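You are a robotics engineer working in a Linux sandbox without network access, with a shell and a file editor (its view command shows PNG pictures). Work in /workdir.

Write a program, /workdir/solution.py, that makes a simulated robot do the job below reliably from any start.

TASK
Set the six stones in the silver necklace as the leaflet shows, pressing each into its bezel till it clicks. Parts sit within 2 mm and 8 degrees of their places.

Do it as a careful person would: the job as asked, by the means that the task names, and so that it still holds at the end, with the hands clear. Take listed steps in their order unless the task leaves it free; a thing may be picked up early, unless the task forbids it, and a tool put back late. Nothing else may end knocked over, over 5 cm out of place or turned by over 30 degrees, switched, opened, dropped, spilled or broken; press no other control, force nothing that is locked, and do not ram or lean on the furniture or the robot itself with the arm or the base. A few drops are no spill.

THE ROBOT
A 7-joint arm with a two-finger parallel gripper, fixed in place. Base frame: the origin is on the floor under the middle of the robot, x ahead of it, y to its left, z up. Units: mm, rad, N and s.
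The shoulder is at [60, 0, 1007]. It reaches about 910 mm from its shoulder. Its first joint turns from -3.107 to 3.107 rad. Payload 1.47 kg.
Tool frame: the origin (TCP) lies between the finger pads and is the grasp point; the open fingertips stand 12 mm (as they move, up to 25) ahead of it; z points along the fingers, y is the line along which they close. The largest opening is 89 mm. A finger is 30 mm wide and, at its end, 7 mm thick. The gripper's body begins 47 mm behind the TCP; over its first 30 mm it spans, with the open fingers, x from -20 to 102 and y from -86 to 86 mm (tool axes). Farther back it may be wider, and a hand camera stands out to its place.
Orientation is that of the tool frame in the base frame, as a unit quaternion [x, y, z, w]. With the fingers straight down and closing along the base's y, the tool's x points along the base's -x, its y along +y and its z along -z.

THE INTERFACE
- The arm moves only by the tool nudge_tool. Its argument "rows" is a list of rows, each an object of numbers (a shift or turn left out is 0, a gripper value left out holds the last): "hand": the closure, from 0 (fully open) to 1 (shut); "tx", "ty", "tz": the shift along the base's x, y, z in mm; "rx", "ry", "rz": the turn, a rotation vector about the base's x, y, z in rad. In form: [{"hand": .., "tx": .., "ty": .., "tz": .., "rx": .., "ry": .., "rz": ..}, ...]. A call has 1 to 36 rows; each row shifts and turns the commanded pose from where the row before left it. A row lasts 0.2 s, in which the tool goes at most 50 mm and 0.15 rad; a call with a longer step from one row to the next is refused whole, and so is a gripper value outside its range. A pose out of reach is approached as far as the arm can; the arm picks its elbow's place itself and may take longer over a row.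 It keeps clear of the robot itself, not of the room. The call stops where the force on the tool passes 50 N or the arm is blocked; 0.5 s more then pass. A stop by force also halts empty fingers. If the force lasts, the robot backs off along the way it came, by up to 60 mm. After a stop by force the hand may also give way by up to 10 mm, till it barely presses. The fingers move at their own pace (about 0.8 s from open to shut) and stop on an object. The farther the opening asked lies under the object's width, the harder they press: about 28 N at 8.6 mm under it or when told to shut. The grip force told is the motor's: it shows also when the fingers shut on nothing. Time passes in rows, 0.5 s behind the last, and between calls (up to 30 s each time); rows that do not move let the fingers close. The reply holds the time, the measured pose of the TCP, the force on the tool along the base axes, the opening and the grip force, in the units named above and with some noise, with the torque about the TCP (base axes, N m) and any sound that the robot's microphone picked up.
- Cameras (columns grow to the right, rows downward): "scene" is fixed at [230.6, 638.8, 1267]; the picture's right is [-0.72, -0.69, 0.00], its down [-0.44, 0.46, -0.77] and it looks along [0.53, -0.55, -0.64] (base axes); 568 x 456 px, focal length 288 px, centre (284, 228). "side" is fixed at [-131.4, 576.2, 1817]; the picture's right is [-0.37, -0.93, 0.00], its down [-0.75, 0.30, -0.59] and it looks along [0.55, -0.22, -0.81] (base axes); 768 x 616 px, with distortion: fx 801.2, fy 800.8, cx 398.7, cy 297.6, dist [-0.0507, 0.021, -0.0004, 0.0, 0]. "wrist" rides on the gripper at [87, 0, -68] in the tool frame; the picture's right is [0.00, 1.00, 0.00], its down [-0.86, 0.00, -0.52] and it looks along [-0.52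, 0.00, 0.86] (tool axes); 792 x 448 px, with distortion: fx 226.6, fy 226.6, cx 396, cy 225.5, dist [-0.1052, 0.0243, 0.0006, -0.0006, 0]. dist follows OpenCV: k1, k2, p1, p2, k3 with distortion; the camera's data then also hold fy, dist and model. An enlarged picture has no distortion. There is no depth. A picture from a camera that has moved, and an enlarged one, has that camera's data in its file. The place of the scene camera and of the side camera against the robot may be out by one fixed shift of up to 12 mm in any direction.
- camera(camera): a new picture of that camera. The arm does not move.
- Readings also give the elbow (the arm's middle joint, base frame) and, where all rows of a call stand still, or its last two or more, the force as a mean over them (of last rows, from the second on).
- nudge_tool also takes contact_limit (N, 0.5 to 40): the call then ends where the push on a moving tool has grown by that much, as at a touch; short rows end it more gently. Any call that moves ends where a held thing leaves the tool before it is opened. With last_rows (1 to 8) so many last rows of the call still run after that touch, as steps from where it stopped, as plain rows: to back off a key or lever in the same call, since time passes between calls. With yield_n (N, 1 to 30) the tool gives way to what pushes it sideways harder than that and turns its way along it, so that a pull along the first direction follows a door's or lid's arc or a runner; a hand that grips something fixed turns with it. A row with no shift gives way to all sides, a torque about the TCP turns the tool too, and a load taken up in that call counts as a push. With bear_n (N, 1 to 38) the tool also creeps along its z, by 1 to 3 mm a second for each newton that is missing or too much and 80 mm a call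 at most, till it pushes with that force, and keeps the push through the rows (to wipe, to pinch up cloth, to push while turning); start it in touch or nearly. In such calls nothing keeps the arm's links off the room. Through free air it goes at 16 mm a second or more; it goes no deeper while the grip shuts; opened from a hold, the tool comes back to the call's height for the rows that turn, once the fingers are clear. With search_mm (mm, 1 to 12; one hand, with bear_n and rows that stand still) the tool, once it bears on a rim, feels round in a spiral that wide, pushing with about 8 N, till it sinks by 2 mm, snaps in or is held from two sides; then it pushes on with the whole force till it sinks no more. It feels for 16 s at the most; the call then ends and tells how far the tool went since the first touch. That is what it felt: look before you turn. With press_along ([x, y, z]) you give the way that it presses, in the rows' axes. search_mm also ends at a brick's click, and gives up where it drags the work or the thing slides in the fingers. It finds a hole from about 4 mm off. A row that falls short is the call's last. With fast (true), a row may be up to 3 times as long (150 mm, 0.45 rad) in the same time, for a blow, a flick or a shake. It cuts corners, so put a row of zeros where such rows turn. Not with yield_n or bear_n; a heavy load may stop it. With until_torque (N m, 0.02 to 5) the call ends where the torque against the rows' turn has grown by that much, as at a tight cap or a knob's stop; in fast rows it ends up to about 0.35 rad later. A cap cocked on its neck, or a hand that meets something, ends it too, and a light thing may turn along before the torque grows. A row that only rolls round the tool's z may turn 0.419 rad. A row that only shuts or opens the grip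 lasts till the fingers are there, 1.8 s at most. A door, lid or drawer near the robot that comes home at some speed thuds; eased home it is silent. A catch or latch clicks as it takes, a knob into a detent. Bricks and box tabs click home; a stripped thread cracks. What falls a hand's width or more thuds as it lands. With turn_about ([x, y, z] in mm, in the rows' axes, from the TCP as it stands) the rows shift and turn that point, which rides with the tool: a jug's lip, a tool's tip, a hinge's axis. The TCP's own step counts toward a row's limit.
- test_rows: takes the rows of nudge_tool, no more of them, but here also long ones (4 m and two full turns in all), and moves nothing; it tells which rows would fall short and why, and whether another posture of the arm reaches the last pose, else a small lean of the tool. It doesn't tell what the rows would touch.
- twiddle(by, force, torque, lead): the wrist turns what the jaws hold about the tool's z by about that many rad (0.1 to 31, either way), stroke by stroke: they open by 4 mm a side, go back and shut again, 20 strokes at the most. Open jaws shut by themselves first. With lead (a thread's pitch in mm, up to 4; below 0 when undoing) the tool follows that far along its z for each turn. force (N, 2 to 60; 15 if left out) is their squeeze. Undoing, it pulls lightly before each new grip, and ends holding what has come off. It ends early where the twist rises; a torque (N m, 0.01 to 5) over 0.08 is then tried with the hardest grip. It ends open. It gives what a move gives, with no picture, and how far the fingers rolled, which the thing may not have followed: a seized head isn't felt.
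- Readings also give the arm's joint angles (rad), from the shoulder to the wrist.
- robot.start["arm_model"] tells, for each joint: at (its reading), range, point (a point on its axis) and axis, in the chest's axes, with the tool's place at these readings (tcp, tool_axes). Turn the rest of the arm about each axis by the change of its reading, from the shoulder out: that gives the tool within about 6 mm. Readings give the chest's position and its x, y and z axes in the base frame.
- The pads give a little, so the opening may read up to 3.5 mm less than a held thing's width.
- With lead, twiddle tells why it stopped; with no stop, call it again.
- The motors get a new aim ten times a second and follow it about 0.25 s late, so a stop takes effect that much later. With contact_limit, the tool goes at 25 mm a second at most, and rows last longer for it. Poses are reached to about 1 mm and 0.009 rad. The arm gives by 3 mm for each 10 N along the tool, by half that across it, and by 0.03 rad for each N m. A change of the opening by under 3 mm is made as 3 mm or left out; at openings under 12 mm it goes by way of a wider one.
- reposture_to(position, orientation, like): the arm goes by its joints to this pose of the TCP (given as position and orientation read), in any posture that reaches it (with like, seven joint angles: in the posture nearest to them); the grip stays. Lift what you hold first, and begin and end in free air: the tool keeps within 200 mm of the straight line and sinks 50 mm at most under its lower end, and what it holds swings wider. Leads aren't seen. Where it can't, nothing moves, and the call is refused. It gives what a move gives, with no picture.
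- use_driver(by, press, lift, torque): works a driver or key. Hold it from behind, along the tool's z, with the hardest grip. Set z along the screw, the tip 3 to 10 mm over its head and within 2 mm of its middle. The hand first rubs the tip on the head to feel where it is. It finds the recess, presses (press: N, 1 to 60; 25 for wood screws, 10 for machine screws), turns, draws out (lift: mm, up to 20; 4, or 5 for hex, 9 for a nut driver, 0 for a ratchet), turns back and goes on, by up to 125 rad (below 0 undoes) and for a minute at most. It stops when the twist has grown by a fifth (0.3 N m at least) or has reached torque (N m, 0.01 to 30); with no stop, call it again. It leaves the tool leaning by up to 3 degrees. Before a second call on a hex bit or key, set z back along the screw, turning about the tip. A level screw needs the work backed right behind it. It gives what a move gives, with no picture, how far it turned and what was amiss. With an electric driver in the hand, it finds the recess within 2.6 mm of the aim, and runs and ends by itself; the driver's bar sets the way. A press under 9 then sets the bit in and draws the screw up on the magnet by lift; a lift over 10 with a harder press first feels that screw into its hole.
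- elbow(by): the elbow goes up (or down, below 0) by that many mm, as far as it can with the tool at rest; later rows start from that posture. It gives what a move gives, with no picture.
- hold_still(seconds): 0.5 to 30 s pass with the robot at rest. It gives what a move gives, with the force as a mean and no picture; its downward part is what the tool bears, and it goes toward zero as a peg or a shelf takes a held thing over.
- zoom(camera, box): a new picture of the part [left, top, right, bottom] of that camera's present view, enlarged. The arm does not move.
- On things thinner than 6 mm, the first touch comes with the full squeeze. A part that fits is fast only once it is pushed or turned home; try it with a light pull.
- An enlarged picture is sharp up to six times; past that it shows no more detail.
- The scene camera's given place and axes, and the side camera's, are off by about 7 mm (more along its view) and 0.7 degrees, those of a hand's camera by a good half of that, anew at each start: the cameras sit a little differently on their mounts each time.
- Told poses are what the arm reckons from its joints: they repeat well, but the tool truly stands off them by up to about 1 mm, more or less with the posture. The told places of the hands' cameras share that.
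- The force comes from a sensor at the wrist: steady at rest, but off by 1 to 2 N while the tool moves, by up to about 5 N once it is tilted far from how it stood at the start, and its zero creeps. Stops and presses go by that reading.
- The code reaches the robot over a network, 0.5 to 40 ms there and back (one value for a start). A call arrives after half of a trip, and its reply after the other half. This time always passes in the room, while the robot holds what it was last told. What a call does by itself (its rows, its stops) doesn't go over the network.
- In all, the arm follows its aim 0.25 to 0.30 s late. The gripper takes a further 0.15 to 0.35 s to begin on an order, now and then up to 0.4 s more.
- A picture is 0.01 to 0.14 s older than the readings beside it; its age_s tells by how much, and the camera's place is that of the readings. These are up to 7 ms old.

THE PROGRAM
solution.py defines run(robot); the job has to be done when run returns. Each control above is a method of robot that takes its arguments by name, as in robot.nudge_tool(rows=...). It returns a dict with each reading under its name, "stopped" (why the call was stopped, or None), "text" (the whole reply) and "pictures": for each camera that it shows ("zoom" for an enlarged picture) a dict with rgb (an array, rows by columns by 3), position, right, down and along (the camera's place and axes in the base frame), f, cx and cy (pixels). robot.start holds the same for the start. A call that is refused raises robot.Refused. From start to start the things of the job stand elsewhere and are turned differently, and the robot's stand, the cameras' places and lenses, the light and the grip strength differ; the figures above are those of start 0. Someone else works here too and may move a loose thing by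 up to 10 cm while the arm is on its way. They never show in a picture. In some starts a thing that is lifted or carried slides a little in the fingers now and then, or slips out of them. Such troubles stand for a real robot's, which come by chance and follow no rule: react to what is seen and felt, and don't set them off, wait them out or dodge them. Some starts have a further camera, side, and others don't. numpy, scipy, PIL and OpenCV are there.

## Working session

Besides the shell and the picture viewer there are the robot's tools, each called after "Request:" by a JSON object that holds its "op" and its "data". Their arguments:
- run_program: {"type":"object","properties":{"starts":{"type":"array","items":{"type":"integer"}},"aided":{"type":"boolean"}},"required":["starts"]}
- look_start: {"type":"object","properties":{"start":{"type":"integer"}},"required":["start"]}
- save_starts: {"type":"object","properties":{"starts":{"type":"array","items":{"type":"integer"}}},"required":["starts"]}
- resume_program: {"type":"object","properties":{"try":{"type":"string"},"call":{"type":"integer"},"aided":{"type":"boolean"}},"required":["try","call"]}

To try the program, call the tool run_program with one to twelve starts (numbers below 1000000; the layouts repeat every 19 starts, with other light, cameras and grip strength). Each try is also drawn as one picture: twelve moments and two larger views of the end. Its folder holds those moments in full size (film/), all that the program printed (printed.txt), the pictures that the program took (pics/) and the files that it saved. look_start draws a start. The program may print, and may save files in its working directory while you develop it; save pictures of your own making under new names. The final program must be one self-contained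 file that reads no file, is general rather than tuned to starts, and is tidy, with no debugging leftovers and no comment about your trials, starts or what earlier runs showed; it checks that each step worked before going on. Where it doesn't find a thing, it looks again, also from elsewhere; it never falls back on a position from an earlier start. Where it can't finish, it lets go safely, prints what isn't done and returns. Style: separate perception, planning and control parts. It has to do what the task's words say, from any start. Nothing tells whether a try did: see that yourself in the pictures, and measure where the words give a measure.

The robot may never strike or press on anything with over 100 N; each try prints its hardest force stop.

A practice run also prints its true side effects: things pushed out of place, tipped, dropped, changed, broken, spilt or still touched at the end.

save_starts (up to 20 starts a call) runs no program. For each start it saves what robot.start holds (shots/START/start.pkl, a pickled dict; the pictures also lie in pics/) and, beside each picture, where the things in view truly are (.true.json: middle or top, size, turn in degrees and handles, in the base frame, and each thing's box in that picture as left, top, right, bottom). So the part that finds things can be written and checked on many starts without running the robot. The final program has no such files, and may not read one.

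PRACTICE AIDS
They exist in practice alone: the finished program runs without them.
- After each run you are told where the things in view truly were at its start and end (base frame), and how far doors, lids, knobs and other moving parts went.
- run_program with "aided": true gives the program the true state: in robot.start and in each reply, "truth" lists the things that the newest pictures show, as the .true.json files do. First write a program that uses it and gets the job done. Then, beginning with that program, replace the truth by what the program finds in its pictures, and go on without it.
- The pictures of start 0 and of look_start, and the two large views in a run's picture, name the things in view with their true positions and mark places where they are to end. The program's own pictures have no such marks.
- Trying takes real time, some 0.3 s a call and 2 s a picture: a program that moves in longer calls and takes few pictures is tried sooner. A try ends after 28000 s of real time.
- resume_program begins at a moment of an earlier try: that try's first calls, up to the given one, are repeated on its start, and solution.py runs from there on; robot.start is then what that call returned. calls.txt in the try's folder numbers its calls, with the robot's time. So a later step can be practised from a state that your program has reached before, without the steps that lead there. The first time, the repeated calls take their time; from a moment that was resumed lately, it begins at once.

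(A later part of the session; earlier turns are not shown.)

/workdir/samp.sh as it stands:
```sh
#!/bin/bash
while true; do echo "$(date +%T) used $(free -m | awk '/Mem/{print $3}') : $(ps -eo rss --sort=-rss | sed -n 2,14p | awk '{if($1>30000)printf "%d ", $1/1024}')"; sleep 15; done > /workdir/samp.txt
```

Request:
{"op": "run_program", "data": {"starts": [1900,1901,1902,1903,1906,1907,1908,1910,1911,1912], "aided": false}}

```text
start 1900: the program ran to its end; ended at 750 s after 473 calls; force stops 0; side effects: none; picture: runs/026_start1900/film.png
truly, at the start (base frame, mm): setting block middle [507.0, 462.0, 744.0], turned 68.0 degrees; blue oval stone middle [761.0, 320.0, 736.0], turned 120.0 degrees; red teardrop stone middle [656.0, 217.0, 746.0], turned 137.0 degrees; green square stone middle [668.0, 353.0, 746.0], turned -93.0 degrees; yellow round stone middle [532.0, 217.0, 738.0], turned -49.0 degrees; green square stone middle [618.0, 192.0, 746.0], turned -157.0 degrees; yellow round stone middle [598.0, 231.0, 746.0], turned 100.0 degrees; polish bottle middle [680.0, 127.0, 769.0], turned -45.0 degrees; stone pad middle [653.0, 268.0, 735.0], turned -47.0 degrees; rouge stick middle [729.0, 176.0, 762.0], turned -45.0 degrees; dusting brush middle [779.0, 226.0, 773.0], turned -45.0 degrees; care kit tray middle [825.0, 78.0, 744.0], turned -45.0 degrees
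truly, at the end (base frame, mm): setting block middle [507.0, 462.0, 744.0], turned 68.0 degrees; blue oval stone middle [521.0, 456.0, 760.0], turned 68.0 degrees; red teardrop stone middle [556.0, 442.0, 760.0], turned 68.0 degrees; green square stone middle [527.0, 493.0, 760.0], turned -112.0 degrees; yellow round stone middle [519.0, 524.0, 760.0], turned 139.0 degrees; green square stone middle [500.0, 425.0, 760.0], turned -111.0 degrees; yellow round stone middle [473.0, 409.0, 760.0], turned 105.0 degrees; pink flannel middle [411.0, 662.0, 749.0], its own corners [[420.0, 644.0, 731.0], [497.0, 620.0, 731.0], [484.0, 668.0, 749.0], [314.0, 650.0, 731.0]], 23% lying open; necklace leaflet middle [789.0, 562.0, 863.0], turned -46.0 degrees; yellow duster middle [253.0, 482.0, 742.0], its own corners [[292.0, 586.0, 739.0], [320.0, 519.0, 737.0], [243.0, 374.0, 731.0], [136.0, 461.0, 731.0]], 40% lying open; stone pad middle [653.0, 268.0, 735.0], turned -47.0 degrees; dusting brush middle [779.0, 226.0, 773.0], turned -45.0 degrees
blue oval: the fingers did not close on the stone
All six stones are set.

start 1901: the program ran to its end; ended at 815 s after 535 calls; force stops 0; side effects: none; picture: runs/026_start1901/film.png
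truly, at the start (base frame, mm): setting block middle [505.0, 352.0, 744.0], turned -44.0 degrees; blue oval stone middle [745.0, 196.0, 743.0], turned 95.0 degrees; red teardrop stone middle [751.0, 282.0, 736.0], turned -146.0 degrees; green square stone middle [661.0, 318.0, 736.0], turned 137.0 degrees; yellow round stone middle [620.0, 276.0, 736.0], turned 73.0 degrees; green square stone middle [566.0, 159.0, 736.0], turned 1.0 degrees; yellow round stone middle [681.0, 124.0, 736.0], turned -39.0 degrees; yellow duster middle [253.0, 411.0, 742.0], its own corners [[292.0, 515.0, 739.0], [320.0, 448.0, 737.0], [243.0, 303.0, 731.0], [136.0, 390.0, 731.0]], 40% lying open; pink flannel middle [411.0, 591.0, 749.0], its own corners [[420.0, 573.0, 731.0], [497.0, 550.0, 731.0], [484.0, 597.0, 749.0], [314.0, 579.0, 731.0]], 23% lying open; folded teal t-shirt middle [122.0, 684.0, 760.0], turned -44.0 degrees; folded teal t-shirt middle [121.0, 689.0, 740.0], turned -46.0 degrees
truly, at the end (base frame, mm): setting block middle [505.0, 352.0, 744.0], turned -44.0 degrees; blue oval stone middle [494.0, 341.0, 760.0], turned 137.0 degrees; red teardrop stone middle [468.0, 314.0, 760.0], turned -42.0 degrees; green square stone middle [526.0, 321.0, 760.0], turned -133.0 degrees; yellow round stone middle [467.0, 403.0, 760.0], turned 60.0 degrees; green square stone middle [473.0, 372.0, 760.0], turned -44.0 degrees; yellow round stone middle [557.0, 318.0, 760.0], turned 108.0 degrees; stone pad middle [668.0, 212.0, 735.0], turned -49.0 degrees; necklace leaflet middle [759.0, 512.0, 863.0], turned -52.0 degrees; dusting brush middle [779.0, 155.0, 773.0], turned -45.0 degrees; rouge stick middle [729.0, 105.0, 762.0], turned -45.0 degrees; polish bottle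 middle [680.0, 56.0, 769.0], turned -45.0 degrees; pink flannel middle [411.0, 591.0, 749.0], its own corners [[420.0, 573.0, 731.0], [497.0, 550.0, 731.0], [484.0, 597.0, 749.0], [314.0, 579.0, 731.0]], 23% lying open; yellow duster middle [253.0, 411.0, 742.0], its own corners [[292.0, 515.0, 739.0], [320.0, 448.0, 737.0], [243.0, 303.0, 731.0], [136.0, 390.0, 731.0]], 40% lying open
green square: the stone is no longer where it was
All six stones are set.

start 1902: the program ran to its end; ended at 742 s after 482 calls; force stops 0; side effects: none; picture: runs/026_start1902/film.png
truly, at the start (base frame, mm): setting block middle [386.0, 402.0, 744.0], turned -159.0 degrees; blue oval stone middle [649.0, 275.0, 741.0], turned 73.0 degrees; red teardrop stone middle [567.0, 181.0, 740.0], turned 170.0 degrees; green square stone middle [524.0, 356.0, 736.0], turned -74.0 degrees; yellow round stone middle [535.0, 270.0, 746.0], turned -71.0 degrees; green square stone middle [447.0, 296.0, 739.0], turned -149.0 degrees; yellow round stone middle [548.0, 145.0, 736.0], turned -52.0 degrees; polish bottle middle [573.0, 91.0, 769.0], turned -45.0 degrees; rouge stick middle [623.0, 141.0, 762.0], turned -45.0 degrees; stone pad middle [544.0, 255.0, 735.0], turned -42.0 degrees; dusting brush middle [672.0, 190.0, 773.0], turned -45.0 degrees; care kit tray middle [719.0, 43.0, 744.0], turned -45.0 degrees
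truly, at the end (base frame, mm): setting block middle [386.0, 402.0, 744.0], turned -159.0 degrees; blue oval stone middle [380.0, 417.0, 760.0], turned 21.0 degrees; red teardrop stone middle [367.0, 452.0, 760.0], turned -158.0 degrees; green square stone middle [418.0, 422.0, 760.0], turned -159.0 degrees; yellow round stone middle [448.0, 414.0, 760.0], turned -58.0 degrees; green square stone middle [349.0, 396.0, 760.0], turned 111.0 degrees; yellow round stone middle [333.0, 369.0, 760.0], turned -46.0 degrees; yellow duster middle [147.0, 447.0, 742.0], its own corners [[186.0, 551.0, 739.0], [214.0, 484.0, 737.0], [137.0, 338.0, 731.0], [30.0, 425.0, 731.0]], 40% lying open; stone pad middle [544.0, 255.0, 735.0], turned -42.0 degrees; pink flannel middle [305.0, 626.0, 749.0], its own corners [[314.0, 608.0, 731.0], [391.0, 585.0, 731.0], [378.0, 632.0, 749.0], [208.0, 614.0, 731.0]], 23% lying open; necklace leaflet middle [673.0, 527.0, 863.0], turned -42.0 degrees
red teardrop: the stone is no longer where it was
All six stones are set.

start 1903: the program ran to its end; ended at 851 s after 550 calls; force stops 0; side effects: none; picture: runs/026_start1903/film.png
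truly, at the start (base frame, mm): setting block middle [43.0, 514.0, 744.0], turned -82.0 degrees; blue oval stone middle [197.0, 626.0, 736.0], turned -168.0 degrees; red teardrop stone middle [187.0, 487.0, 746.0], turned 150.0 degrees; green square stone middle [281.0, 405.0, 736.0], turned -41.0 degrees; yellow round stone middle [196.0, 549.0, 746.0], turned -63.0 degrees; green square stone middle [257.0, 399.0, 736.0], turned -21.0 degrees; yellow round stone middle [271.0, 480.0, 746.0], turned 5.0 degrees; pink flannel middle [-227.0, 609.0, 749.0], its own corners [[-208.0, 602.0, 731.0], [-137.0, 640.0, 731.0], [-180.0, 664.0, 749.0], [-287.0, 532.0, 731.0]], 23% lying open; yellow duster middle [-212.0, 370.0, 742.0], its own corners [[-258.0, 471.0, 739.0], [-190.0, 443.0, 737.0], [-142.0, 286.0, 731.0], [-279.0, 272.0, 731.0]], 40% lying open; necklace leaflet middle [47.0, 810.0, 863.0], turned -5.0 degrees; stone pad middle [234.0, 513.0, 735.0], turned 1.0 degrees
truly, at the end (base frame, mm): setting block middle [43.0, 514.0, 744.0], turned -82.0 degrees; blue oval stone middle [27.0, 512.0, 760.0], turned -83.0 degrees; red teardrop stone middle [-9.0, 507.0, 760.0], turned -81.0 degrees; green square stone middle [40.0, 477.0, 760.0], turned -172.0 degrees; yellow round stone middle [46.0, 577.0, 760.0], turned -59.0 degrees; green square stone middle [31.0, 550.0, 760.0], turned -172.0 degrees; yellow round stone middle [62.0, 455.0, 760.0], turned 2.0 degrees; stone pad middle [234.0, 513.0, 735.0], turned 1.0 degrees; polish bottle middle [341.0, 420.0, 769.0], turned 0.0 degrees; rouge stick middle [341.0, 490.0, 762.0], turned 0.0 degrees; dusting brush middle [341.0, 560.0, 773.0], turned 0.0 degrees; yellow duster middle [-212.0, 370.0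, 742.0], its own corners [[-258.0, 471.0, 739.0], [-190.0, 443.0, 737.0], [-142.0, 286.0, 731.0], [-279.0, 272.0, 731.0]], 40% lying open; necklace leaflet middle [47.0, 810.0, 863.0], turned -5.0 degrees; pink flannel middle [-227.0, 609.0, 749.0], its own corners [[-208.0, 602.0, 731.0], [-137.0, 640.0, 731.0], [-180.0, 664.0, 749.0], [-287.0, 532.0, 731.0]], 23% lying open
green square: the stone is no longer where it was
green square: a move was cut short (stopped in row 8: the held thing left the tool; the commanded pose is now the measured one)
All six stones are set.

start 1906: the program ran to its end; ended at 759 s after 448 calls; force stops 0; side effects: none; picture: runs/026_start1906/film.png
truly, at the start (base frame, mm): setting block middle [554.0, 47.0, 744.0], turned 25.0 degrees; blue oval stone middle [603.0, -235.0, 736.0], turned 175.0 degrees; red teardrop stone middle [608.0, -120.0, 736.0], turned 12.0 degrees; green square stone middle [596.0, -172.0, 736.0], turned 52.0 degrees; yellow round stone middle [475.0, -174.0, 746.0], turned -24.0 degrees; green square stone middle [435.0, -270.0, 739.0], turned 165.0 degrees; yellow round stone middle [473.0, -98.0, 736.0], turned -153.0 degrees; yellow duster middle [370.0, 262.0, 742.0], its own corners [[471.0, 308.0, 739.0], [443.0, 241.0, 737.0], [286.0, 193.0, 731.0], [272.0, 329.0, 731.0]], 40% lying open; pink flannel middle [609.0, 277.0, 749.0], its own corners [[602.0, 258.0, 731.0], [640.0, 188.0, 731.0], [664.0, 230.0, 749.0], [531.0, 338.0, 731.0]], 23% lying open; folded teal t-shirt middle [469.0, 548.0, 760.0], turned -89.0 degrees; folded teal t-shirt middle [472.0, 552.0, 740.0], turned -91.0 degrees
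truly, at the end (base frame, mm): setting block middle [554.0, 47.0, 744.0], turned 25.0 degrees; blue oval stone middle [561.0, 33.0, 760.0], turned -154.0 degrees; red teardrop stone middle [577.0, -1.0, 760.0], turned 25.0 degrees; green square stone middle [524.0, 25.0, 760.0], turned 26.0 degrees; yellow round stone middle [606.0, 84.0, 760.0], turned -11.0 degrees; green square stone middle [591.0, 56.0, 760.0], turned -65.0 degrees; yellow round stone middle [494.0, 31.0, 760.0], turned -146.0 degrees; necklace leaflet middle [815.0, -73.0, 863.0], turned -89.0 degrees; pink flannel middle [609.0, 277.0, 749.0], its own corners [[602.0, 258.0, 731.0], [640.0, 188.0, 731.0], [664.0, 230.0, 749.0], [531.0, 338.0, 731.0]], 23% lying open; stone pad middle [482.0, -171.0, 735.0], turned -89.0 degrees; yellow duster middle [370.0, 262.0, 742.0], its own corners [[471.0, 308.0, 739.0], [443.0, 241.0, 737.0], [286.0, 193.0, 731.0], [272.0, 329.0, 731.0]], 40% lying open
All six stones are set.

start 1907: the program ran to its end; ended at 728 s after 456 calls; force stops 0; side effects: none; picture: runs/026_start1907/film.png
truly, at the start (base frame, mm): setting block middle [489.0, 105.0, 744.0], turned -100.0 degrees; blue oval stone middle [505.0, -75.0, 746.0], turned 3.0 degrees; red teardrop stone middle [437.0, -54.0, 741.0], turned -122.0 degrees; green square stone middle [575.0, -138.0, 746.0], turned -136.0 degrees; yellow round stone middle [447.0, -212.0, 738.0], turned 111.0 degrees; green square stone middle [499.0, -206.0, 736.0], turned -61.0 degrees; yellow round stone middle [595.0, -181.0, 736.0], turned 26.0 degrees; yellow duster middle [370.0, 312.0, 742.0], its own corners [[471.0, 358.0, 739.0], [443.0, 291.0, 737.0], [286.0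, 243.0, 731.0], [272.0, 379.0, 731.0]], 40% lying open; pink flannel middle [608.0, 327.0, 749.0], its own corners [[602.0, 308.0, 731.0], [640.0, 238.0, 731.0], [664.0, 280.0, 749.0], [531.0, 388.0, 731.0]], 23% lying open; folded teal t-shirt middle [469.0, 598.0, 760.0], turned -89.0 degrees; folded teal t-shirt middle [472.0, 602.0, 740.0], turned -91.0 degrees
truly, at the end (base frame, mm): setting block middle [489.0, 105.0, 744.0], turned -100.0 degrees; blue oval stone middle [474.0, 107.0, 760.0], turned 81.0 degrees; red teardrop stone middle [437.0, 114.0, 760.0], turned -100.0 degrees; green square stone middle [476.0, 70.0, 760.0], turned -100.0 degrees; yellow round stone middle [511.0, 164.0, 760.0], turned 89.0 degrees; green square stone middle [488.0, 142.0, 760.0], turned 171.0 degrees; yellow round stone middle [490.0, 42.0, 760.0], turned -95.0 degrees; pink flannel middle [608.0, 327.0, 749.0], its own corners [[602.0, 308.0, 731.0], [640.0, 238.0, 731.0], [664.0, 280.0, 749.0], [531.0, 388.0, 731.0]], 23% lying open; yellow duster middle [370.0, 312.0, 742.0], its own corners [[471.0, 358.0, 739.0], [443.0, 291.0, 737.0], [286.0, 243.0, 731.0], [272.0, 379.0, 731.0]], 40% lying open; necklace leaflet middle [792.0, 52.0, 863.0], turned -86.0 degrees; stone pad middle [503.0, -125.0, 735.0], turned -94.0 degrees
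All six stones are set.

start 1908: the program ran to its end; ended at 952 s after 591 calls; force stops 0; side effects: none; picture: runs/026_start1908/film.png
truly, at the start (base frame, mm): setting block middle [388.0, -109.0, 744.0], turned -78.0 degrees; blue oval stone middle [547.0, -358.0, 742.0], turned 119.0 degrees; red teardrop stone middle [418.0, -301.0, 746.0], turned 165.0 degrees; green square stone middle [433.0, -384.0, 740.0], turned 45.0 degrees; yellow round stone middle [456.0, -345.0, 746.0], turned -86.0 degrees; green square stone middle [395.0, -404.0, 736.0], turned 62.0 degrees; yellow round stone middle [496.0, -360.0, 746.0], turned 7.0 degrees; polish bottle middle [370.0, -441.0, 769.0], turned -90.0 degrees; rouge stick middle [440.0, -441.0, 762.0], turned -90.0 degrees; stone pad middle [452.0, -317.0, 735.0], turned -86.0 degrees; dusting brush middle [510.0, -441.0, 773.0], turned -90.0 degrees; care kit tray middle [439.0, -578.0, 744.0], turned -90.0 degrees
truly, at the end (base frame, mm): setting block middle [388.0, -109.0, 744.0], turned -78.0 degrees; blue oval stone middle [372.0, -112.0, 760.0], turned 103.0 degrees; red teardrop stone middle [336.0, -120.0, 760.0], turned -77.0 degrees; green square stone middle [388.0, -146.0, 760.0], turned -78.0 degrees; yellow round stone middle [385.0, -46.0, 760.0], turned -58.0 degrees; green square stone middle [372.0, -74.0, 760.0], turned 13.0 degrees; yellow round stone middle [412.0, -167.0, 760.0], turned 3.0 degrees; stone pad middle [452.0, -317.0, 735.0], turned -86.0 degrees; polish bottle middle [370.0, -441.0, 769.0], turned -90.0 degrees; rouge stick middle [440.0, -441.0, 762.0], turned -90.0 degrees; dusting brush middle [510.0, -441.0, 773.0], turned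 -90.0 degrees; necklace leaflet middle [760.0, -161.0, 863.0], turned -91.0 degrees; yellow duster middle [320.0, 112.0, 742.0], its own corners [[421.0, 158.0, 739.0], [393.0, 91.0, 737.0], [236.0, 43.0, 731.0], [222.0, 179.0, 731.0]], 40% lying open; pink flannel middle [559.0, 127.0, 749.0], its own corners [[552.0, 108.0, 731.0], [590.0, 37.0, 731.0], [614.0, 80.0, 749.0], [482.0, 187.0, 731.0]], 23% lying open
green square: the fingers did not close on the stone
green square: a move was cut short (stopped in row 14: the held thing left the tool; the commanded pose is now the measured one)
green square: a move was cut short (stopped in row 29: the held thing left the tool; the commanded pose is now the measured one)
All six stones are set.

start 1910: the program ran to its end; ended at 784 s after 489 calls; force stops 0; side effects: none; picture: runs/026_start1910/film.png
truly, at the start (base frame, mm): setting block middle [442.0, 422.0, 744.0], turned -138.0 degrees; blue oval stone middle [634.0, 222.0, 746.0], turned 6.0 degrees; red teardrop stone middle [526.0, 253.0, 736.0], turned -43.0 degrees; green square stone middle [540.0, 189.0, 746.0], turned -42.0 degrees; yellow round stone middle [661.0, 340.0, 738.0], turned 31.0 degrees; green square stone middle [599.0, 105.0, 736.0], turned 132.0 degrees; yellow round stone middle [622.0, 176.0, 746.0], turned 23.0 degrees; polish bottle middle [644.0, 91.0, 769.0], turned -45.0 degrees; stone pad middle [610.0, 231.0, 735.0], turned -39.0 degrees
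truly, at the end (base frame, mm): setting block middle [442.0, 422.0, 744.0], turned -138.0 degrees; blue oval stone middle [431.0, 434.0, 760.0], turned 43.0 degrees; red teardrop stone middle [406.0, 461.0, 760.0], turned -136.0 degrees; green square stone middle [410.0, 403.0, 760.0], turned 132.0 degrees; yellow round stone middle [496.0, 455.0, 760.0], turned -62.0 degrees; green square stone middle [464.0, 452.0, 760.0], turned 42.0 degrees; yellow round stone middle [404.0, 372.0, 760.0], turned 21.0 degrees; yellow duster middle [218.0, 447.0, 742.0], its own corners [[257.0, 551.0, 739.0], [285.0, 484.0, 737.0], [208.0, 338.0, 731.0], [101.0, 425.0, 731.0]], 40% lying open; necklace leaflet middle [698.0, 481.0, 863.0], turned -48.0 degrees; pink flannel middle [376.0, 626.0, 749.0], its own corners [[385.0, 608.0, 731.0], [461.0, 585.0, 731.0], [449.0, 632.0, 749.0], [279.0, 614.0, 731.0]], 23% lying open; stone pad middle [610.0, 232.0, 735.0], turned -39.0 degrees
green square: the fingers did not close on the stone
green square: a move was cut short (stopped in row 15: the held thing left the tool; the commanded pose is now the measured one)
All six stones are set.

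start 1911: the program ran to its end; ended at 737 s after 452 calls; force stops 0; side effects: none; picture: runs/026_start1911/film.png
truly, at the start (base frame, mm): setting block middle [492.0, 87.0, 744.0], turned 33.0 degrees; blue oval stone middle [569.0, -159.0, 746.0], turned 106.0 degrees; red teardrop stone middle [420.0, -98.0, 742.0], turned -103.0 degrees; green square stone middle [471.0, -179.0, 740.0], turned 119.0 degrees; yellow round stone middle [513.0, -201.0, 738.0], turned 176.0 degrees; green square stone middle [476.0, -122.0, 746.0], turned -157.0 degrees; yellow round stone middle [421.0, -185.0, 736.0], turned 1.0 degrees; stone pad middle [510.0, -113.0, 735.0], turned -90.0 degrees; polish bottle middle [420.0, -241.0, 769.0], turned -90.0 degrees; yellow duster middle [370.0, 312.0, 742.0], its own corners [[471.0, 358.0, 739.0], [443.0, 291.0, 737.0], [286.0, 243.0, 731.0], [272.0, 379.0, 731.0]], 40% lying open; rouge stick middle [490.0, -241.0, 762.0], turned -90.0 degrees; dusting brush middle [560.0, -241.0, 773.0], turned -90.0 degrees
truly, at the end (base frame, mm): setting block middle [492.0, 87.0, 744.0], turned 33.0 degrees; blue oval stone middle [501.0, 74.0, 760.0], turned 33.0 degrees; red teardrop stone middle [521.0, 43.0, 760.0], turned 35.0 degrees; green square stone middle [527.0, 101.0, 760.0], turned 34.0 degrees; yellow round stone middle [434.0, 63.0, 760.0], turned -169.0 degrees; green square stone middle [465.0, 61.0, 760.0], turned -146.0 degrees; yellow round stone middle [538.0, 130.0, 760.0], turned -3.0 degrees; pink flannel middle [608.0, 327.0, 749.0], its own corners [[602.0, 308.0, 731.0], [640.0, 238.0, 731.0], [664.0, 280.0, 749.0], [531.0, 388.0, 731.0]], 23% lying open; necklace leaflet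 middle [797.0, -33.0, 863.0], turned -90.0 degrees; yellow duster middle [370.0, 312.0, 742.0], its own corners [[471.0, 358.0, 739.0], [443.0, 291.0, 737.0], [286.0, 243.0, 731.0], [272.0, 379.0, 731.0]], 40% lying open; stone pad middle [510.0, -113.0, 735.0], turned -90.0 degrees
yellow round: the stone is no longer where it was
All six stones are set.

start 1912: the program ran to its end; ended at 740 s after 473 calls; force stops 0; side effects: none; picture: runs/026_start1912/film.png
truly, at the start (base frame, mm): setting block middle [359.0, 457.0, 744.0], turned -63.0 degrees; blue oval stone middle [574.0, 280.0, 742.0], turned -124.0 degrees; red teardrop stone middle [444.0, 351.0, 736.0], turned 148.0 degrees; green square stone middle [551.0, 414.0, 736.0], turned 6.0 degrees; yellow round stone middle [409.0, 246.0, 736.0], turned -2.0 degrees; green square stone middle [441.0, 293.0, 746.0], turned -17.0 degrees; yellow round stone middle [501.0, 338.0, 746.0], turned -99.0 degrees; polish bottle middle [538.0, 127.0, 769.0], turned -45.0 degrees; rouge stick middle [588.0, 176.0, 762.0], turned -45.0 degrees; care kit tray middle [684.0, 78.0, 744.0], turned -45.0 degrees; dusting brush middle [637.0, 226.0, 773.0], turned -45.0 degrees; stone pad middle [508.0, 299.0, 735.0], turned -42.0 degrees
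truly, at the end (base frame, mm): setting block middle [359.0, 457.0, 744.0], turned -63.0 degrees; blue oval stone middle [344.0, 450.0, 760.0], turned -61.0 degrees; red teardrop stone middle [311.0, 433.0, 760.0], turned -63.0 degrees; green square stone middle [369.0, 421.0, 760.0], turned 117.0 degrees; yellow round stone middle [397.0, 407.0, 760.0], turned 2.0 degrees; green square stone middle [335.0, 486.0, 760.0], turned -64.0 degrees; yellow round stone middle [341.0, 517.0, 760.0], turned -67.0 degrees; stone pad middle [508.0, 299.0, 735.0], turned -42.0 degrees; necklace leaflet middle [651.0, 574.0, 863.0], turned -43.0 degrees; dusting brush middle [638.0, 226.0, 773.0], turned -45.0 degrees; rouge stick middle [588.0, 176.0, 762.0], turned -45.0 degrees; pink flannel middle [270.0, 662.0, 749.0], its own corners [[279.0, 644.0, 731.0], [355.0, 620.0, 731.0], [342.0, 668.0, 749.0], [173.0, 650.0, 731.0]], 23% lying open; polish bottle middle [538.0, 127.0, 769.0], turned -45.0 degrees; yellow duster middle [111.0, 482.0, 742.0], its own corners [[151.0, 586.0, 739.0], [179.0, 519.0, 737.0], [101.0, 374.0, 731.0], [-5.0, 461.0, 731.0]], 40% lying open
red teardrop: the fingers did not close on the stone
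All six stones are set.
```

View /workdir/runs/026_start1908/film.png

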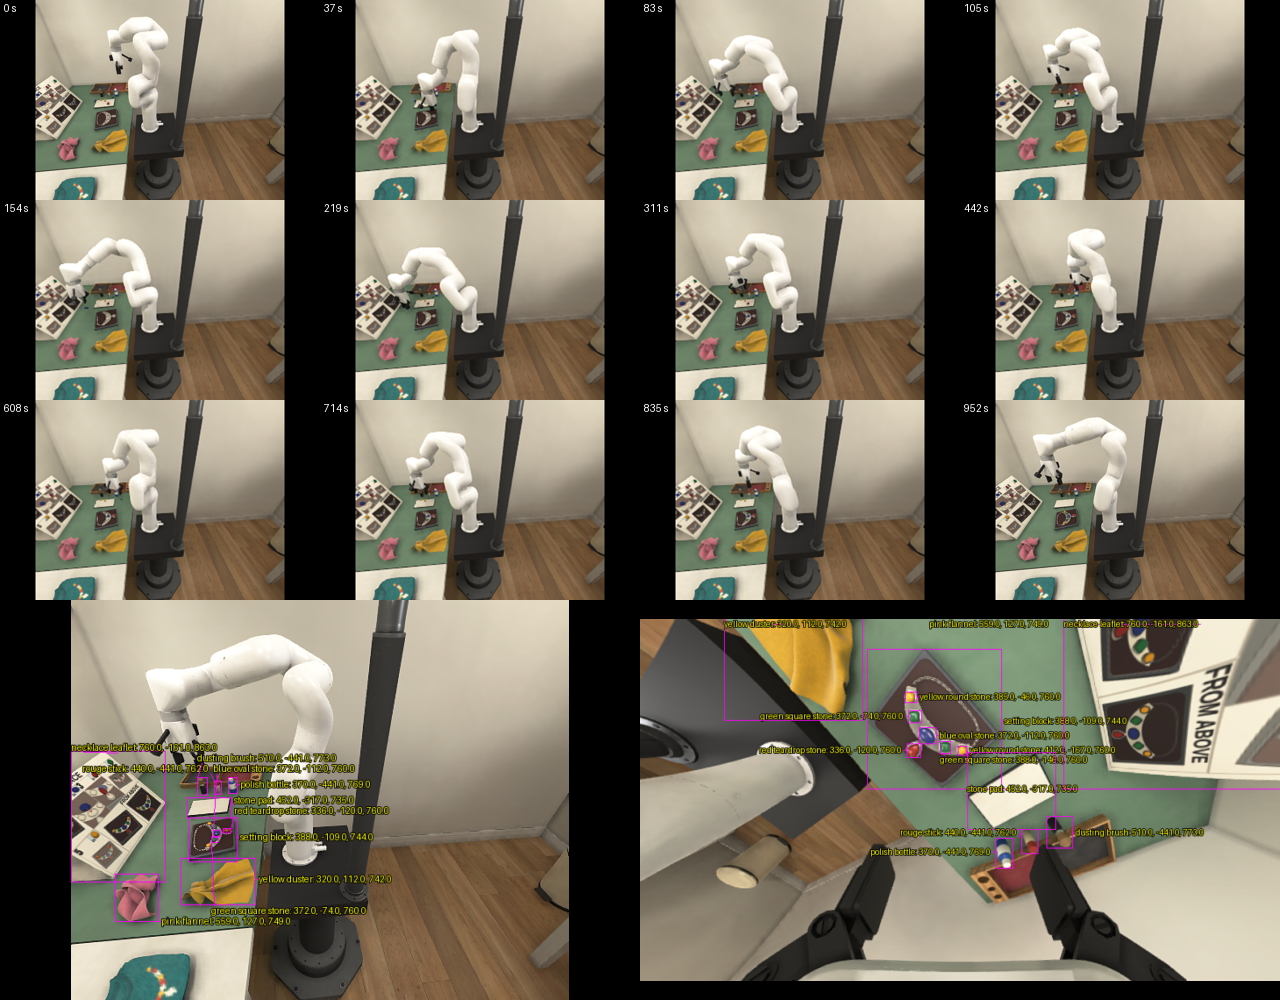

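Request:
{"op": "run_program", "data": {"starts": [1904,1905,1909,1913,1914,1915,1916,1917,1918], "aided": false}}

```text
start 1904: the program ran to its end; ended at 755 s after 480 calls; force stops 0; side effects: none; picture: runs/027_start1904/film.png
truly, at the start (base frame, mm): setting block middle [479.0, 16.0, 744.0], turned -108.0 degrees; blue oval stone middle [601.0, -273.0, 741.0], turned -148.0 degrees; red teardrop stone middle [513.0, -278.0, 740.0], turned 114.0 degrees; green square stone middle [511.0, -178.0, 746.0], turned -136.0 degrees; yellow round stone middle [435.0, -166.0, 746.0], turned 53.0 degrees; green square stone middle [527.0, -230.0, 746.0], turned -1.0 degrees; yellow round stone middle [412.0, -246.0, 736.0], turned 171.0 degrees; stone pad middle [510.0, -213.0, 735.0], turned -90.0 degrees; polish bottle middle [420.0, -341.0, 769.0], turned -90.0 degrees; rouge stick middle [490.0, -341.0, 762.0], turned -90.0 degrees; dusting brush middle [560.0, -341.0, 773.0], turned -90.0 degrees; necklace leaflet middle [802.0, -80.0, 863.0], turned -95.0 degrees; care kit tray middle [489.0, -478.0, 744.0], turned -90.0 degrees
truly, at the end (base frame, mm): setting block middle [479.0, 16.0, 744.0], turned -108.0 degrees; blue oval stone middle [464.0, 21.0, 760.0], turned -108.0 degrees; red teardrop stone middle [428.0, 33.0, 760.0], turned -108.0 degrees; green square stone middle [483.0, 53.0, 760.0], turned -108.0 degrees; yellow round stone middle [509.0, 71.0, 760.0], turned 74.0 degrees; green square stone middle [460.0, -17.0, 760.0], turned 72.0 degrees; yellow round stone middle [470.0, -46.0, 760.0], turned -138.0 degrees; stone pad middle [510.0, -213.0, 735.0], turned -90.0 degrees; necklace leaflet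 middle [802.0, -80.0, 863.0], turned -95.0 degrees; rouge stick middle [490.0, -341.0, 762.0], turned -90.0 degrees; polish bottle middle [420.0, -341.0, 769.0], turned -90.0 degrees; yellow duster middle [370.0, 212.0, 742.0], its own corners [[471.0, 258.0, 739.0], [443.0, 191.0, 737.0], [286.0, 143.0, 731.0], [272.0, 279.0, 731.0]], 40% lying open; dusting brush middle [560.0, -341.0, 773.0], turned -90.0 degrees; pink flannel middle [609.0, 227.0, 749.0], its own corners [[602.0, 208.0, 731.0], [640.0, 138.0, 731.0], [664.0, 180.0, 749.0], [531.0, 288.0, 731.0]], 23% lying open
blue oval: the stone is no longer where it was
All six stones are set.

start 1905: the program ran to its end; ended at 596 s after 378 calls; force stops 0; side effects: none; picture: runs/027_start1905/film.png
truly, at the start (base frame, mm): setting block middle [58.0, 549.0, 744.0], turned -75.0 degrees; blue oval stone middle [236.0, 412.0, 736.0], turned -161.0 degrees; red teardrop stone middle [257.0, 476.0, 746.0], turned 81.0 degrees; green square stone middle [226.0, 563.0, 746.0], turned -92.0 degrees; yellow round stone middle [373.0, 482.0, 736.0], turned 55.0 degrees; green square stone middle [191.0, 499.0, 736.0], turned -1.0 degrees; yellow round stone middle [301.0, 396.0, 738.0], turned 174.0 degrees; stone pad middle [274.0, 520.0, 735.0], turned -5.0 degrees; polish bottle middle [391.0, 420.0, 769.0], turned 0.0 degrees; yellow duster middle [-162.0, 370.0, 742.0], its own corners [[-208.0, 471.0, 739.0], [-140.0, 443.0, 737.0], [-92.0, 286.0, 731.0], [-229.0, 272.0, 731.0]], 40% lying open; rouge stick middle [391.0, 490.0, 762.0], turned 0.0 degrees; dusting brush middle [391.0, 560.0, 773.0], turned 0.0 degrees
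truly, at the end (base frame, mm): setting block middle [58.0, 549.0, 744.0], turned -75.0 degrees; blue oval stone middle [43.0, 545.0, 760.0], turned 105.0 degrees; red teardrop stone middle [7.0, 535.0, 760.0], turned -75.0 degrees; green square stone middle [60.0, 511.0, 760.0], turned -76.0 degrees; yellow round stone middle [85.0, 492.0, 760.0], turned 46.0 degrees; green square stone middle [42.0, 582.0, 760.0], turned -75.0 degrees; yellow round stone middle [54.0, 611.0, 760.0], turned -75.0 degrees; stone pad middle [274.0, 520.0, 735.0], turned -5.0 degrees; necklace leaflet middle [118.0, 796.0, 863.0], turned -4.0 degrees; yellow duster middle [-162.0, 370.0, 742.0], its own corners [[-208.0, 471.0, 739.0], [-140.0, 443.0, 737.0], [-92.0, 286.0, 731.0], [-229.0, 272.0, 731.0]], 40% lying open; pink flannel middle [-177.0, 609.0, 749.0], its own corners [[-158.0, 602.0, 731.0], [-87.0, 640.0, 731.0], [-130.0, 664.0, 749.0], [-237.0, 532.0, 731.0]], 23% lying open; dusting brush middle [391.0, 560.0, 773.0], turned 0.0 degrees; rouge stick middle [393.0, 489.0, 762.0], turned 2.0 degrees; polish bottle middle [391.0, 420.0, 769.0], turned 0.0 degrees
red teardrop: the stone is no longer where it was
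All six stones are set.

start 1909: the program ran to its end; ended at 564 s after 356 calls; force stops 0; side effects: none; picture: runs/027_start1909/film.png
truly, at the start (base frame, mm): setting block middle [373.0, 513.0, 744.0], turned -43.0 degrees; blue oval stone middle [555.0, 293.0, 736.0], turned 37.0 degrees; red teardrop stone middle [465.0, 332.0, 746.0], turned -127.0 degrees; green square stone middle [514.0, 362.0, 746.0], turned -96.0 degrees; yellow round stone middle [576.0, 427.0, 738.0], turned 149.0 degrees; green square stone middle [487.0, 241.0, 736.0], turned -43.0 degrees; yellow round stone middle [445.0, 381.0, 746.0], turned 149.0 degrees; polish bottle middle [538.0, 197.0, 769.0], turned -45.0 degrees; rouge stick middle [588.0, 247.0, 762.0], turned -45.0 degrees; care kit tray middle [684.0, 149.0, 744.0], turned -45.0 degrees; dusting brush middle [637.0, 296.0, 773.0], turned -45.0 degrees; stone pad middle [494.0, 368.0, 735.0], turned -40.0 degrees
truly, at the end (base frame, mm): setting block middle [373.0, 513.0, 744.0], turned -43.0 degrees; blue oval stone middle [362.0, 502.0, 760.0], turned -43.0 degrees; red teardrop stone middle [337.0, 475.0, 760.0], turned -43.0 degrees; green square stone middle [341.0, 533.0, 760.0], turned 47.0 degrees; yellow round stone middle [426.0, 480.0, 760.0], turned 52.0 degrees; green square stone middle [395.0, 483.0, 760.0], turned 137.0 degrees; yellow round stone middle [335.0, 564.0, 760.0], turned 156.0 degrees; stone pad middle [494.0, 368.0, 735.0], turned -40.0 degrees; necklace leaflet middle [639.0, 662.0, 863.0], turned -47.0 degrees; dusting brush middle [637.0, 296.0, 773.0], turned -45.0 degrees; rouge stick middle [588.0, 247.0, 762.0], turned -45.0 degrees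; polish bottle middle [538.0, 197.0, 769.0], turned -45.0 degrees; pink flannel middle [270.0, 732.0, 749.0], its own corners [[279.0, 714.0, 731.0], [355.0, 691.0, 731.0], [342.0, 738.0, 749.0], [173.0, 720.0, 731.0]], 23% lying open; yellow duster middle [111.0, 553.0, 742.0], its own corners [[151.0, 657.0, 739.0], [179.0, 590.0, 737.0], [101.0, 444.0, 731.0], [-5.0, 531.0, 731.0]], 40% lying open
All six stones are set.

start 1913: the program ran to its end; ended at 664 s after 428 calls; force stops 0; side effects: none; picture: runs/027_start1913/film.png
truly, at the start (base frame, mm): setting block middle [537.0, 403.0, 744.0], turned -75.0 degrees; blue oval stone middle [666.0, 220.0, 746.0], turned 52.0 degrees; red teardrop stone middle [540.0, 182.0, 736.0], turned 43.0 degrees; green square stone middle [653.0, 109.0, 736.0], turned -148.0 degrees; yellow round stone middle [622.0, 257.0, 746.0], turned -51.0 degrees; green square stone middle [707.0, 315.0, 736.0], turned -42.0 degrees; yellow round stone middle [593.0, 212.0, 746.0], turned 118.0 degrees; yellow duster middle [253.0, 411.0, 742.0], its own corners [[292.0, 515.0, 739.0], [320.0, 448.0, 737.0], [243.0, 303.0, 731.0], [136.0, 390.0, 731.0]], 40% lying open; folded teal t-shirt middle [122.0, 684.0, 760.0], turned -44.0 degrees; folded teal t-shirt middle [121.0, 689.0, 740.0], turned -46.0 degrees; pink flannel middle [411.0, 591.0, 749.0], its own corners [[420.0, 573.0, 731.0], [497.0, 550.0, 731.0], [484.0, 597.0, 749.0], [314.0, 579.0, 731.0]], 23% lying open
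truly, at the end (base frame, mm): setting block middle [537.0, 403.0, 744.0], turned -75.0 degrees; blue oval stone middle [521.0, 399.0, 760.0], turned 105.0 degrees; red teardrop stone middle [486.0, 390.0, 760.0], turned -76.0 degrees; green square stone middle [539.0, 366.0, 760.0], turned -165.0 degrees; yellow round stone middle [532.0, 466.0, 760.0], turned -53.0 degrees; green square stone middle [520.0, 437.0, 760.0], turned -165.0 degrees; yellow round stone middle [563.0, 346.0, 760.0], turned 125.0 degrees; stone pad middle [651.0, 212.0, 735.0], turned -44.0 degrees; necklace leaflet middle [765.0, 535.0, 863.0], turned -48.0 degrees; dusting brush middle [779.0, 155.0, 773.0], turned -45.0 degrees; rouge stick middle [729.0, 105.0, 762.0], turned -45.0 degrees; pink flannel middle [411.0, 591.0, 749.0], its own corners [[420.0, 573.0, 731.0], [497.0, 550.0, 731.0], [484.0, 597.0, 749.0], [314.0, 579.0, 731.0]], 23% lying open; polish bottle middle [680.0, 56.0, 769.0], turned -45.0 degrees; yellow duster middle [253.0, 411.0, 742.0], its own corners [[292.0, 515.0, 739.0], [320.0, 448.0, 737.0], [243.0, 303.0, 731.0], [136.0, 390.0, 731.0]], 40% lying open
All six stones are set.

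start 1914: the program ran to its end; ended at 627 s after 402 calls; force stops 0; side effects: none; picture: runs/027_start1914/film.png
truly, at the start (base frame, mm): setting block middle [438.0, 464.0, 744.0], turned -16.0 degrees; blue oval stone middle [678.0, 315.0, 742.0], turned 170.0 degrees; red teardrop stone middle [589.0, 383.0, 746.0], turned 126.0 degrees; green square stone middle [656.0, 254.0, 736.0], turned 172.0 degrees; yellow round stone middle [591.0, 190.0, 738.0], turned -134.0 degrees; green square stone middle [566.0, 243.0, 746.0], turned -39.0 degrees; yellow round stone middle [497.0, 295.0, 736.0], turned 77.0 degrees; stone pad middle [601.0, 313.0, 735.0], turned -33.0 degrees; polish bottle middle [644.0, 162.0, 769.0], turned -45.0 degrees; rouge stick middle [694.0, 211.0, 762.0], turned -45.0 degrees; dusting brush middle [743.0, 261.0, 773.0], turned -45.0 degrees; yellow duster middle [218.0, 517.0, 742.0], its own corners [[257.0, 621.0, 739.0], [285.0, 554.0, 737.0], [208.0, 409.0, 731.0], [101.0, 496.0, 731.0]], 40% lying open; necklace leaflet middle [707.0, 567.0, 863.0], turned -53.0 degrees; care kit tray middle [790.0, 114.0, 744.0], turned -45.0 degrees
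truly, at the end (base frame, mm): setting block middle [438.0, 464.0, 744.0], turned -16.0 degrees; blue oval stone middle [434.0, 449.0, 760.0], turned 164.0 degrees; red teardrop stone middle [424.0, 413.0, 760.0], turned -16.0 degrees; green square stone middle [471.0, 447.0, 760.0], turned -105.0 degrees; yellow round stone middle [501.0, 459.0, 760.0], turned -130.0 degrees; green square stone middle [401.0, 467.0, 760.0], turned -15.0 degrees; yellow round stone middle [381.0, 492.0, 760.0], turned 75.0 degrees; necklace leaflet middle [707.0, 567.0, 863.0], turned -53.0 degrees; stone pad middle [601.0, 313.0, 735.0], turned -34.0 degrees; pink flannel middle [376.0, 697.0, 749.0], its own corners [[385.0, 679.0, 731.0], [461.0, 656.0, 731.0], [449.0, 703.0, 749.0], [279.0, 685.0, 731.0]], 23% lying open; yellow duster middle [218.0, 517.0, 742.0], its own corners [[257.0, 621.0, 739.0], [285.0, 554.0, 737.0], [208.0, 409.0, 731.0], [101.0, 496.0, 731.0]], 40% lying open; dusting brush middle [743.0, 261.0, 773.0], turned -45.0 degrees; rouge stick middle [694.0, 211.0, 762.0], turned -45.0 degrees; polish bottle middle [644.0, 162.0, 769.0], turned -45.0 degrees
All six stones are set.

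start 1915: the program ran to its end; ended at 498 s after 293 calls; force stops 0; side effects: none; picture: runs/027_start1915/film.png
truly, at the start (base frame, mm): setting block middle [357.0, 487.0, 744.0], turned 152.0 degrees; blue oval stone middle [535.0, 286.0, 746.0], turned -53.0 degrees; red teardrop stone middle [455.0, 198.0, 746.0], turned -148.0 degrees; green square stone middle [446.0, 325.0, 746.0], turned 5.0 degrees; yellow round stone middle [463.0, 281.0, 746.0], turned -170.0 degrees; green square stone middle [478.0, 230.0, 746.0], turned -48.0 degrees; yellow round stone middle [426.0, 395.0, 736.0], turned 172.0 degrees; polish bottle middle [503.0, 162.0, 769.0], turned -45.0 degrees; rouge stick middle [552.0, 211.0, 762.0], turned -45.0 degrees; stone pad middle [474.0, 283.0, 735.0], turned -41.0 degrees; dusting brush middle [602.0, 261.0, 773.0], turned -45.0 degrees; care kit tray middle [648.0, 114.0, 744.0], turned -45.0 degrees
truly, at the end (base frame, mm): setting block middle [357.0, 487.0, 744.0], turned 152.0 degrees; blue oval stone middle [364.0, 502.0, 760.0], turned -28.0 degrees; red teardrop stone middle [382.0, 534.0, 760.0], turned 152.0 degrees; green square stone middle [393.0, 477.0, 760.0], turned -28.0 degrees; yellow round stone middle [297.0, 507.0, 760.0], turned -138.0 degrees; green square stone middle [328.0, 511.0, 760.0], turned -28.0 degrees; yellow round stone middle [406.0, 448.0, 760.0], turned 174.0 degrees; pink flannel middle [234.0, 697.0, 749.0], its own corners [[243.0, 679.0, 731.0], [320.0, 656.0, 731.0], [307.0, 703.0, 749.0], [137.0, 685.0, 731.0]], 23% lying open; yellow duster middle [76.0, 517.0, 742.0], its own corners [[115.0, 621.0, 739.0], [143.0, 554.0, 737.0], [66.0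, 409.0, 731.0], [-40.0, 496.0, 731.0]], 40% lying open; stone pad middle [474.0, 283.0, 735.0], turned -41.0 degrees
All six stones are set.

start 1916: the program ran to its end; ended at 676 s after 422 calls; force stops 0; side effects: none; picture: runs/027_start1916/film.png
truly, at the start (base frame, mm): setting block middle [466.0, -54.0, 744.0], turned -94.0 degrees; blue oval stone middle [563.0, -205.0, 741.0], turned 11.0 degrees; red teardrop stone middle [548.0, -295.0, 746.0], turned -110.0 degrees; green square stone middle [577.0, -332.0, 742.0], turned -1.0 degrees; yellow round stone middle [604.0, -192.0, 736.0], turned 87.0 degrees; green square stone middle [535.0, -249.0, 746.0], turned -169.0 degrees; yellow round stone middle [424.0, -176.0, 736.0], turned -143.0 degrees; stone pad middle [501.0, -274.0, 735.0], turned -86.0 degrees; necklace leaflet middle [740.0, -191.0, 863.0], turned -88.0 degrees; polish bottle middle [420.0, -391.0, 769.0], turned -90.0 degrees; rouge stick middle [490.0, -391.0, 762.0], turned -90.0 degrees; dusting brush middle [560.0, -391.0, 773.0], turned -90.0 degrees; yellow duster middle [370.0, 162.0, 742.0], its own corners [[471.0, 208.0, 739.0], [443.0, 141.0, 737.0], [286.0, 93.0, 731.0], [272.0, 229.0, 731.0]], 40% lying open; pink flannel middle [609.0, 177.0, 749.0], its own corners [[602.0, 158.0, 731.0], [640.0, 88.0, 731.0], [664.0, 130.0, 749.0], [532.0, 238.0, 731.0]], 23% lying open
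truly, at the end (base frame, mm): setting block middle [467.0, -54.0, 744.0], turned -94.0 degrees; blue oval stone middle [451.0, -53.0, 760.0], turned -92.0 degrees; red teardrop stone middle [414.0, -51.0, 760.0], turned -93.0 degrees; green square stone middle [461.0, -17.0, 760.0], turned -94.0 degrees; yellow round stone middle [474.0, -117.0, 760.0], turned 111.0 degrees; green square stone middle [457.0, -91.0, 760.0], turned -93.0 degrees; yellow round stone middle [482.0, 7.0, 760.0], turned -146.0 degrees; stone pad middle [502.0, -274.0, 735.0], turned -86.0 degrees; necklace leaflet middle [740.0, -191.0, 863.0], turned -88.0 degrees; rouge stick middle [490.0, -391.0, 762.0], turned -90.0 degrees; polish bottle middle [420.0, -391.0, 769.0], turned -90.0 degrees; dusting brush middle [560.0, -391.0, 773.0], turned -90.0 degrees; yellow duster middle [370.0, 162.0, 742.0], its own corners [[471.0, 208.0, 739.0], [443.0, 141.0, 737.0], [286.0, 93.0, 731.0], [272.0, 229.0, 731.0]], 40% lying open; pink flannel middle [609.0, 177.0, 749.0], its own corners [[602.0, 158.0, 731.0], [640.0, 88.0, 731.0], [664.0, 130.0, 749.0], [532.0, 238.0, 731.0]], 23% lying open
red teardrop: the stone is no longer where it was
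All six stones are set.

start 1917: the program ran to its end; ended at 712 s after 454 calls; force stops 0; side effects: none; picture: runs/027_start1917/film.png
truly, at the start (base frame, mm): setting block middle [357.0, 376.0, 744.0], turned -27.0 degrees; blue oval stone middle [578.0, 179.0, 742.0], turned -56.0 degrees; red teardrop stone middle [455.0, 242.0, 742.0], turned -124.0 degrees; green square stone middle [562.0, 303.0, 746.0], turned -76.0 degrees; yellow round stone middle [531.0, 159.0, 746.0], turned 76.0 degrees; green square stone middle [520.0, 256.0, 746.0], turned -73.0 degrees; yellow round stone middle [631.0, 205.0, 737.0], turned -129.0 degrees; yellow duster middle [147.0, 447.0, 742.0], its own corners [[186.0, 551.0, 739.0], [214.0, 484.0, 737.0], [137.0, 338.0, 731.0], [30.0, 425.0, 731.0]], 40% lying open; pink flannel middle [305.0, 626.0, 749.0], its own corners [[314.0, 608.0, 731.0], [391.0, 585.0, 731.0], [378.0, 632.0, 749.0], [208.0, 614.0, 731.0]], 23% lying open; necklace leaflet middle [598.0, 589.0, 863.0], turned -39.0 degrees
truly, at the end (base frame, mm): setting block middle [357.0, 376.0, 744.0], turned -27.0 degrees; blue oval stone middle [350.0, 362.0, 760.0], turned -26.0 degrees; red teardrop stone middle [333.0, 329.0, 760.0], turned -26.0 degrees; green square stone middle [386.0, 353.0, 760.0], turned -116.0 degrees; yellow round stone middle [417.0, 359.0, 760.0], turned 93.0 degrees; green square stone middle [320.0, 386.0, 760.0], turned 64.0 degrees; yellow round stone middle [306.0, 414.0, 760.0], turned -1.0 degrees; stone pad middle [543.0, 232.0, 735.0], turned -50.0 degrees; necklace leaflet middle [598.0, 589.0, 863.0], turned -39.0 degrees; dusting brush middle [672.0, 190.0, 773.0],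 turned -45.0 degrees; rouge stick middle [623.0, 141.0, 762.0], turned -45.0 degrees; pink flannel middle [305.0, 626.0, 749.0], its own corners [[314.0, 608.0, 731.0], [391.0, 585.0, 731.0], [378.0, 632.0, 749.0], [208.0, 614.0, 731.0]], 23% lying open; yellow duster middle [147.0, 447.0, 742.0], its own corners [[186.0, 551.0, 739.0], [214.0, 484.0, 737.0], [137.0, 338.0, 731.0], [30.0, 425.0, 731.0]], 40% lying open; polish bottle middle [573.0, 91.0, 769.0], turned -45.0 degrees
green square: the stone is no longer where it was
All six stones are set.

start 1918: the program ran to its end; ended at 661 s after 428 calls; force stops 0; side effects: none; picture: runs/027_start1918/film.png
truly, at the start (base frame, mm): setting block middle [380.0, 539.0, 744.0], turned 26.0 degrees; blue oval stone middle [400.0, 341.0, 746.0], turned -7.0 degrees; red teardrop stone middle [482.0, 250.0, 736.0], turned 145.0 degrees; green square stone middle [568.0, 345.0, 736.0], turned 57.0 degrees; yellow round stone middle [431.0, 308.0, 746.0], turned -167.0 degrees; green square stone middle [534.0, 294.0, 736.0], turned -6.0 degrees; yellow round stone middle [433.0, 369.0, 746.0], turned -132.0 degrees; yellow duster middle [111.0, 553.0, 742.0], its own corners [[151.0, 657.0, 739.0], [179.0, 590.0, 737.0], [101.0, 444.0, 731.0], [-5.0, 531.0, 731.0]], 40% lying open
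truly, at the end (base frame, mm): setting block middle [380.0, 539.0, 744.0], turned 26.0 degrees; blue oval stone middle [387.0, 524.0, 760.0], turned 26.0 degrees; red teardrop stone middle [403.0, 491.0, 760.0], turned 27.0 degrees; green square stone middle [350.0, 516.0, 760.0], turned -64.0 degrees; yellow round stone middle [319.0, 522.0, 760.0], turned -157.0 degrees; green square stone middle [416.0, 548.0, 760.0], turned -64.0 degrees; yellow round stone middle [430.0, 576.0, 760.0], turned -132.0 degrees; necklace leaflet middle [674.0, 614.0, 863.0], turned -48.0 degrees; pink flannel middle [270.0, 732.0, 749.0], its own corners [[279.0, 714.0, 731.0], [355.0, 691.0, 731.0], [342.0, 738.0, 749.0], [173.0, 720.0, 731.0]], 23% lying open; stone pad middle [469.0, 362.0, 735.0], turned -46.0 degrees; yellow duster middle [111.0, 553.0, 742.0], its own corners [[151.0, 657.0, 739.0], [179.0, 590.0, 737.0], [101.0, 444.0, 731.0], [-5.0, 531.0, 731.0]], 40% lying open; dusting brush middle [637.0, 296.0, 773.0], turned -45.0 degrees; rouge stick middle [588.0, 247.0, 762.0], turned -45.0 degrees
All six stones are set.
```

```bash
cd /workdir && python3 verify.py <<'E'
1904 479 16 -108 464 21 -108 428 33 -108 483 53 -108 509 71 0 460 -17 72 470 -46 0
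1905 58 549 -75 43 545 105 7 535 -75 60 511 -76 85 492 0 42 582 -75 54 611 0
1909 373 513 -43 362 502 -43 337 475 -43 341 533 47 426 480 0 395 483 137 335 564 0
1913 537 403 -75 521 399 105 486 390 -76 539 366 -165 532 466 0 520 437 -165 563 346 0
1914 438 464 -16 434 449 164 424 413 -16 471 447 -105 501 459 0 401 467 -15 381 492 0
1915 357 487 152 364 502 -28 382 534 152 393 477 -28 297 507 0 328 511 -28 406 448 0
1916 467 -54 -94 451 -53 -92 414 -51 -93 461 -17 -94 474 -117 0 457 -91 -93 482 7 0
1917 357 376 -27 350 362 -26 333 329 -26 386 353 -116 417 359 0 320 386 64 306 414 0
1918 380 539 26 387 524 26 403 491 27 350 516 -64 319 522 0 416 548 -64 430 576 0
E
pkill -f samp.sh; cat runs/02[67]_*/printed.txt | sed -E 's/^[a-z ]+: //; s/in row [0-9]+//' | cut -c1-70 | sort | uniq -c; md5sum solution.py runs/027_start1918/solution.py runs/026_start1900/solution.py
```

```text
1904 bezels 6 max off 1.1 mm max turn 0 deg
1905 bezels 6 max off 1.8 mm max turn 1 deg
1909 bezels 6 max off 1.4 mm max turn 0 deg
1913 bezels 6 max off 1.3 mm max turn 1 deg
1914 bezels 6 max off 1.3 mm max turn 1 deg
1915 bezels 6 max off 1.1 mm max turn 0 deg
1916 bezels 6 max off 1.4 mm max turn 2 deg
1917 bezels 6 max off 1.5 mm max turn 1 deg
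1918 bezels 6 max off 1.4 mm max turn 1 deg
     19 All six stones are set.
      4 a move was cut short (stopped : the held thing left the tool; the comm
      4 the fingers did not close on the stone
      8 the stone is no longer where it was
3ec1723eef99c576e7c3de8ffde695f0  solution.py
3ec1723eef99c576e7c3de8ffde695f0  runs/027_start1918/solution.py
3ec1723eef99c576e7c3de8ffde695f0  runs/026_start1900/solution.py
```

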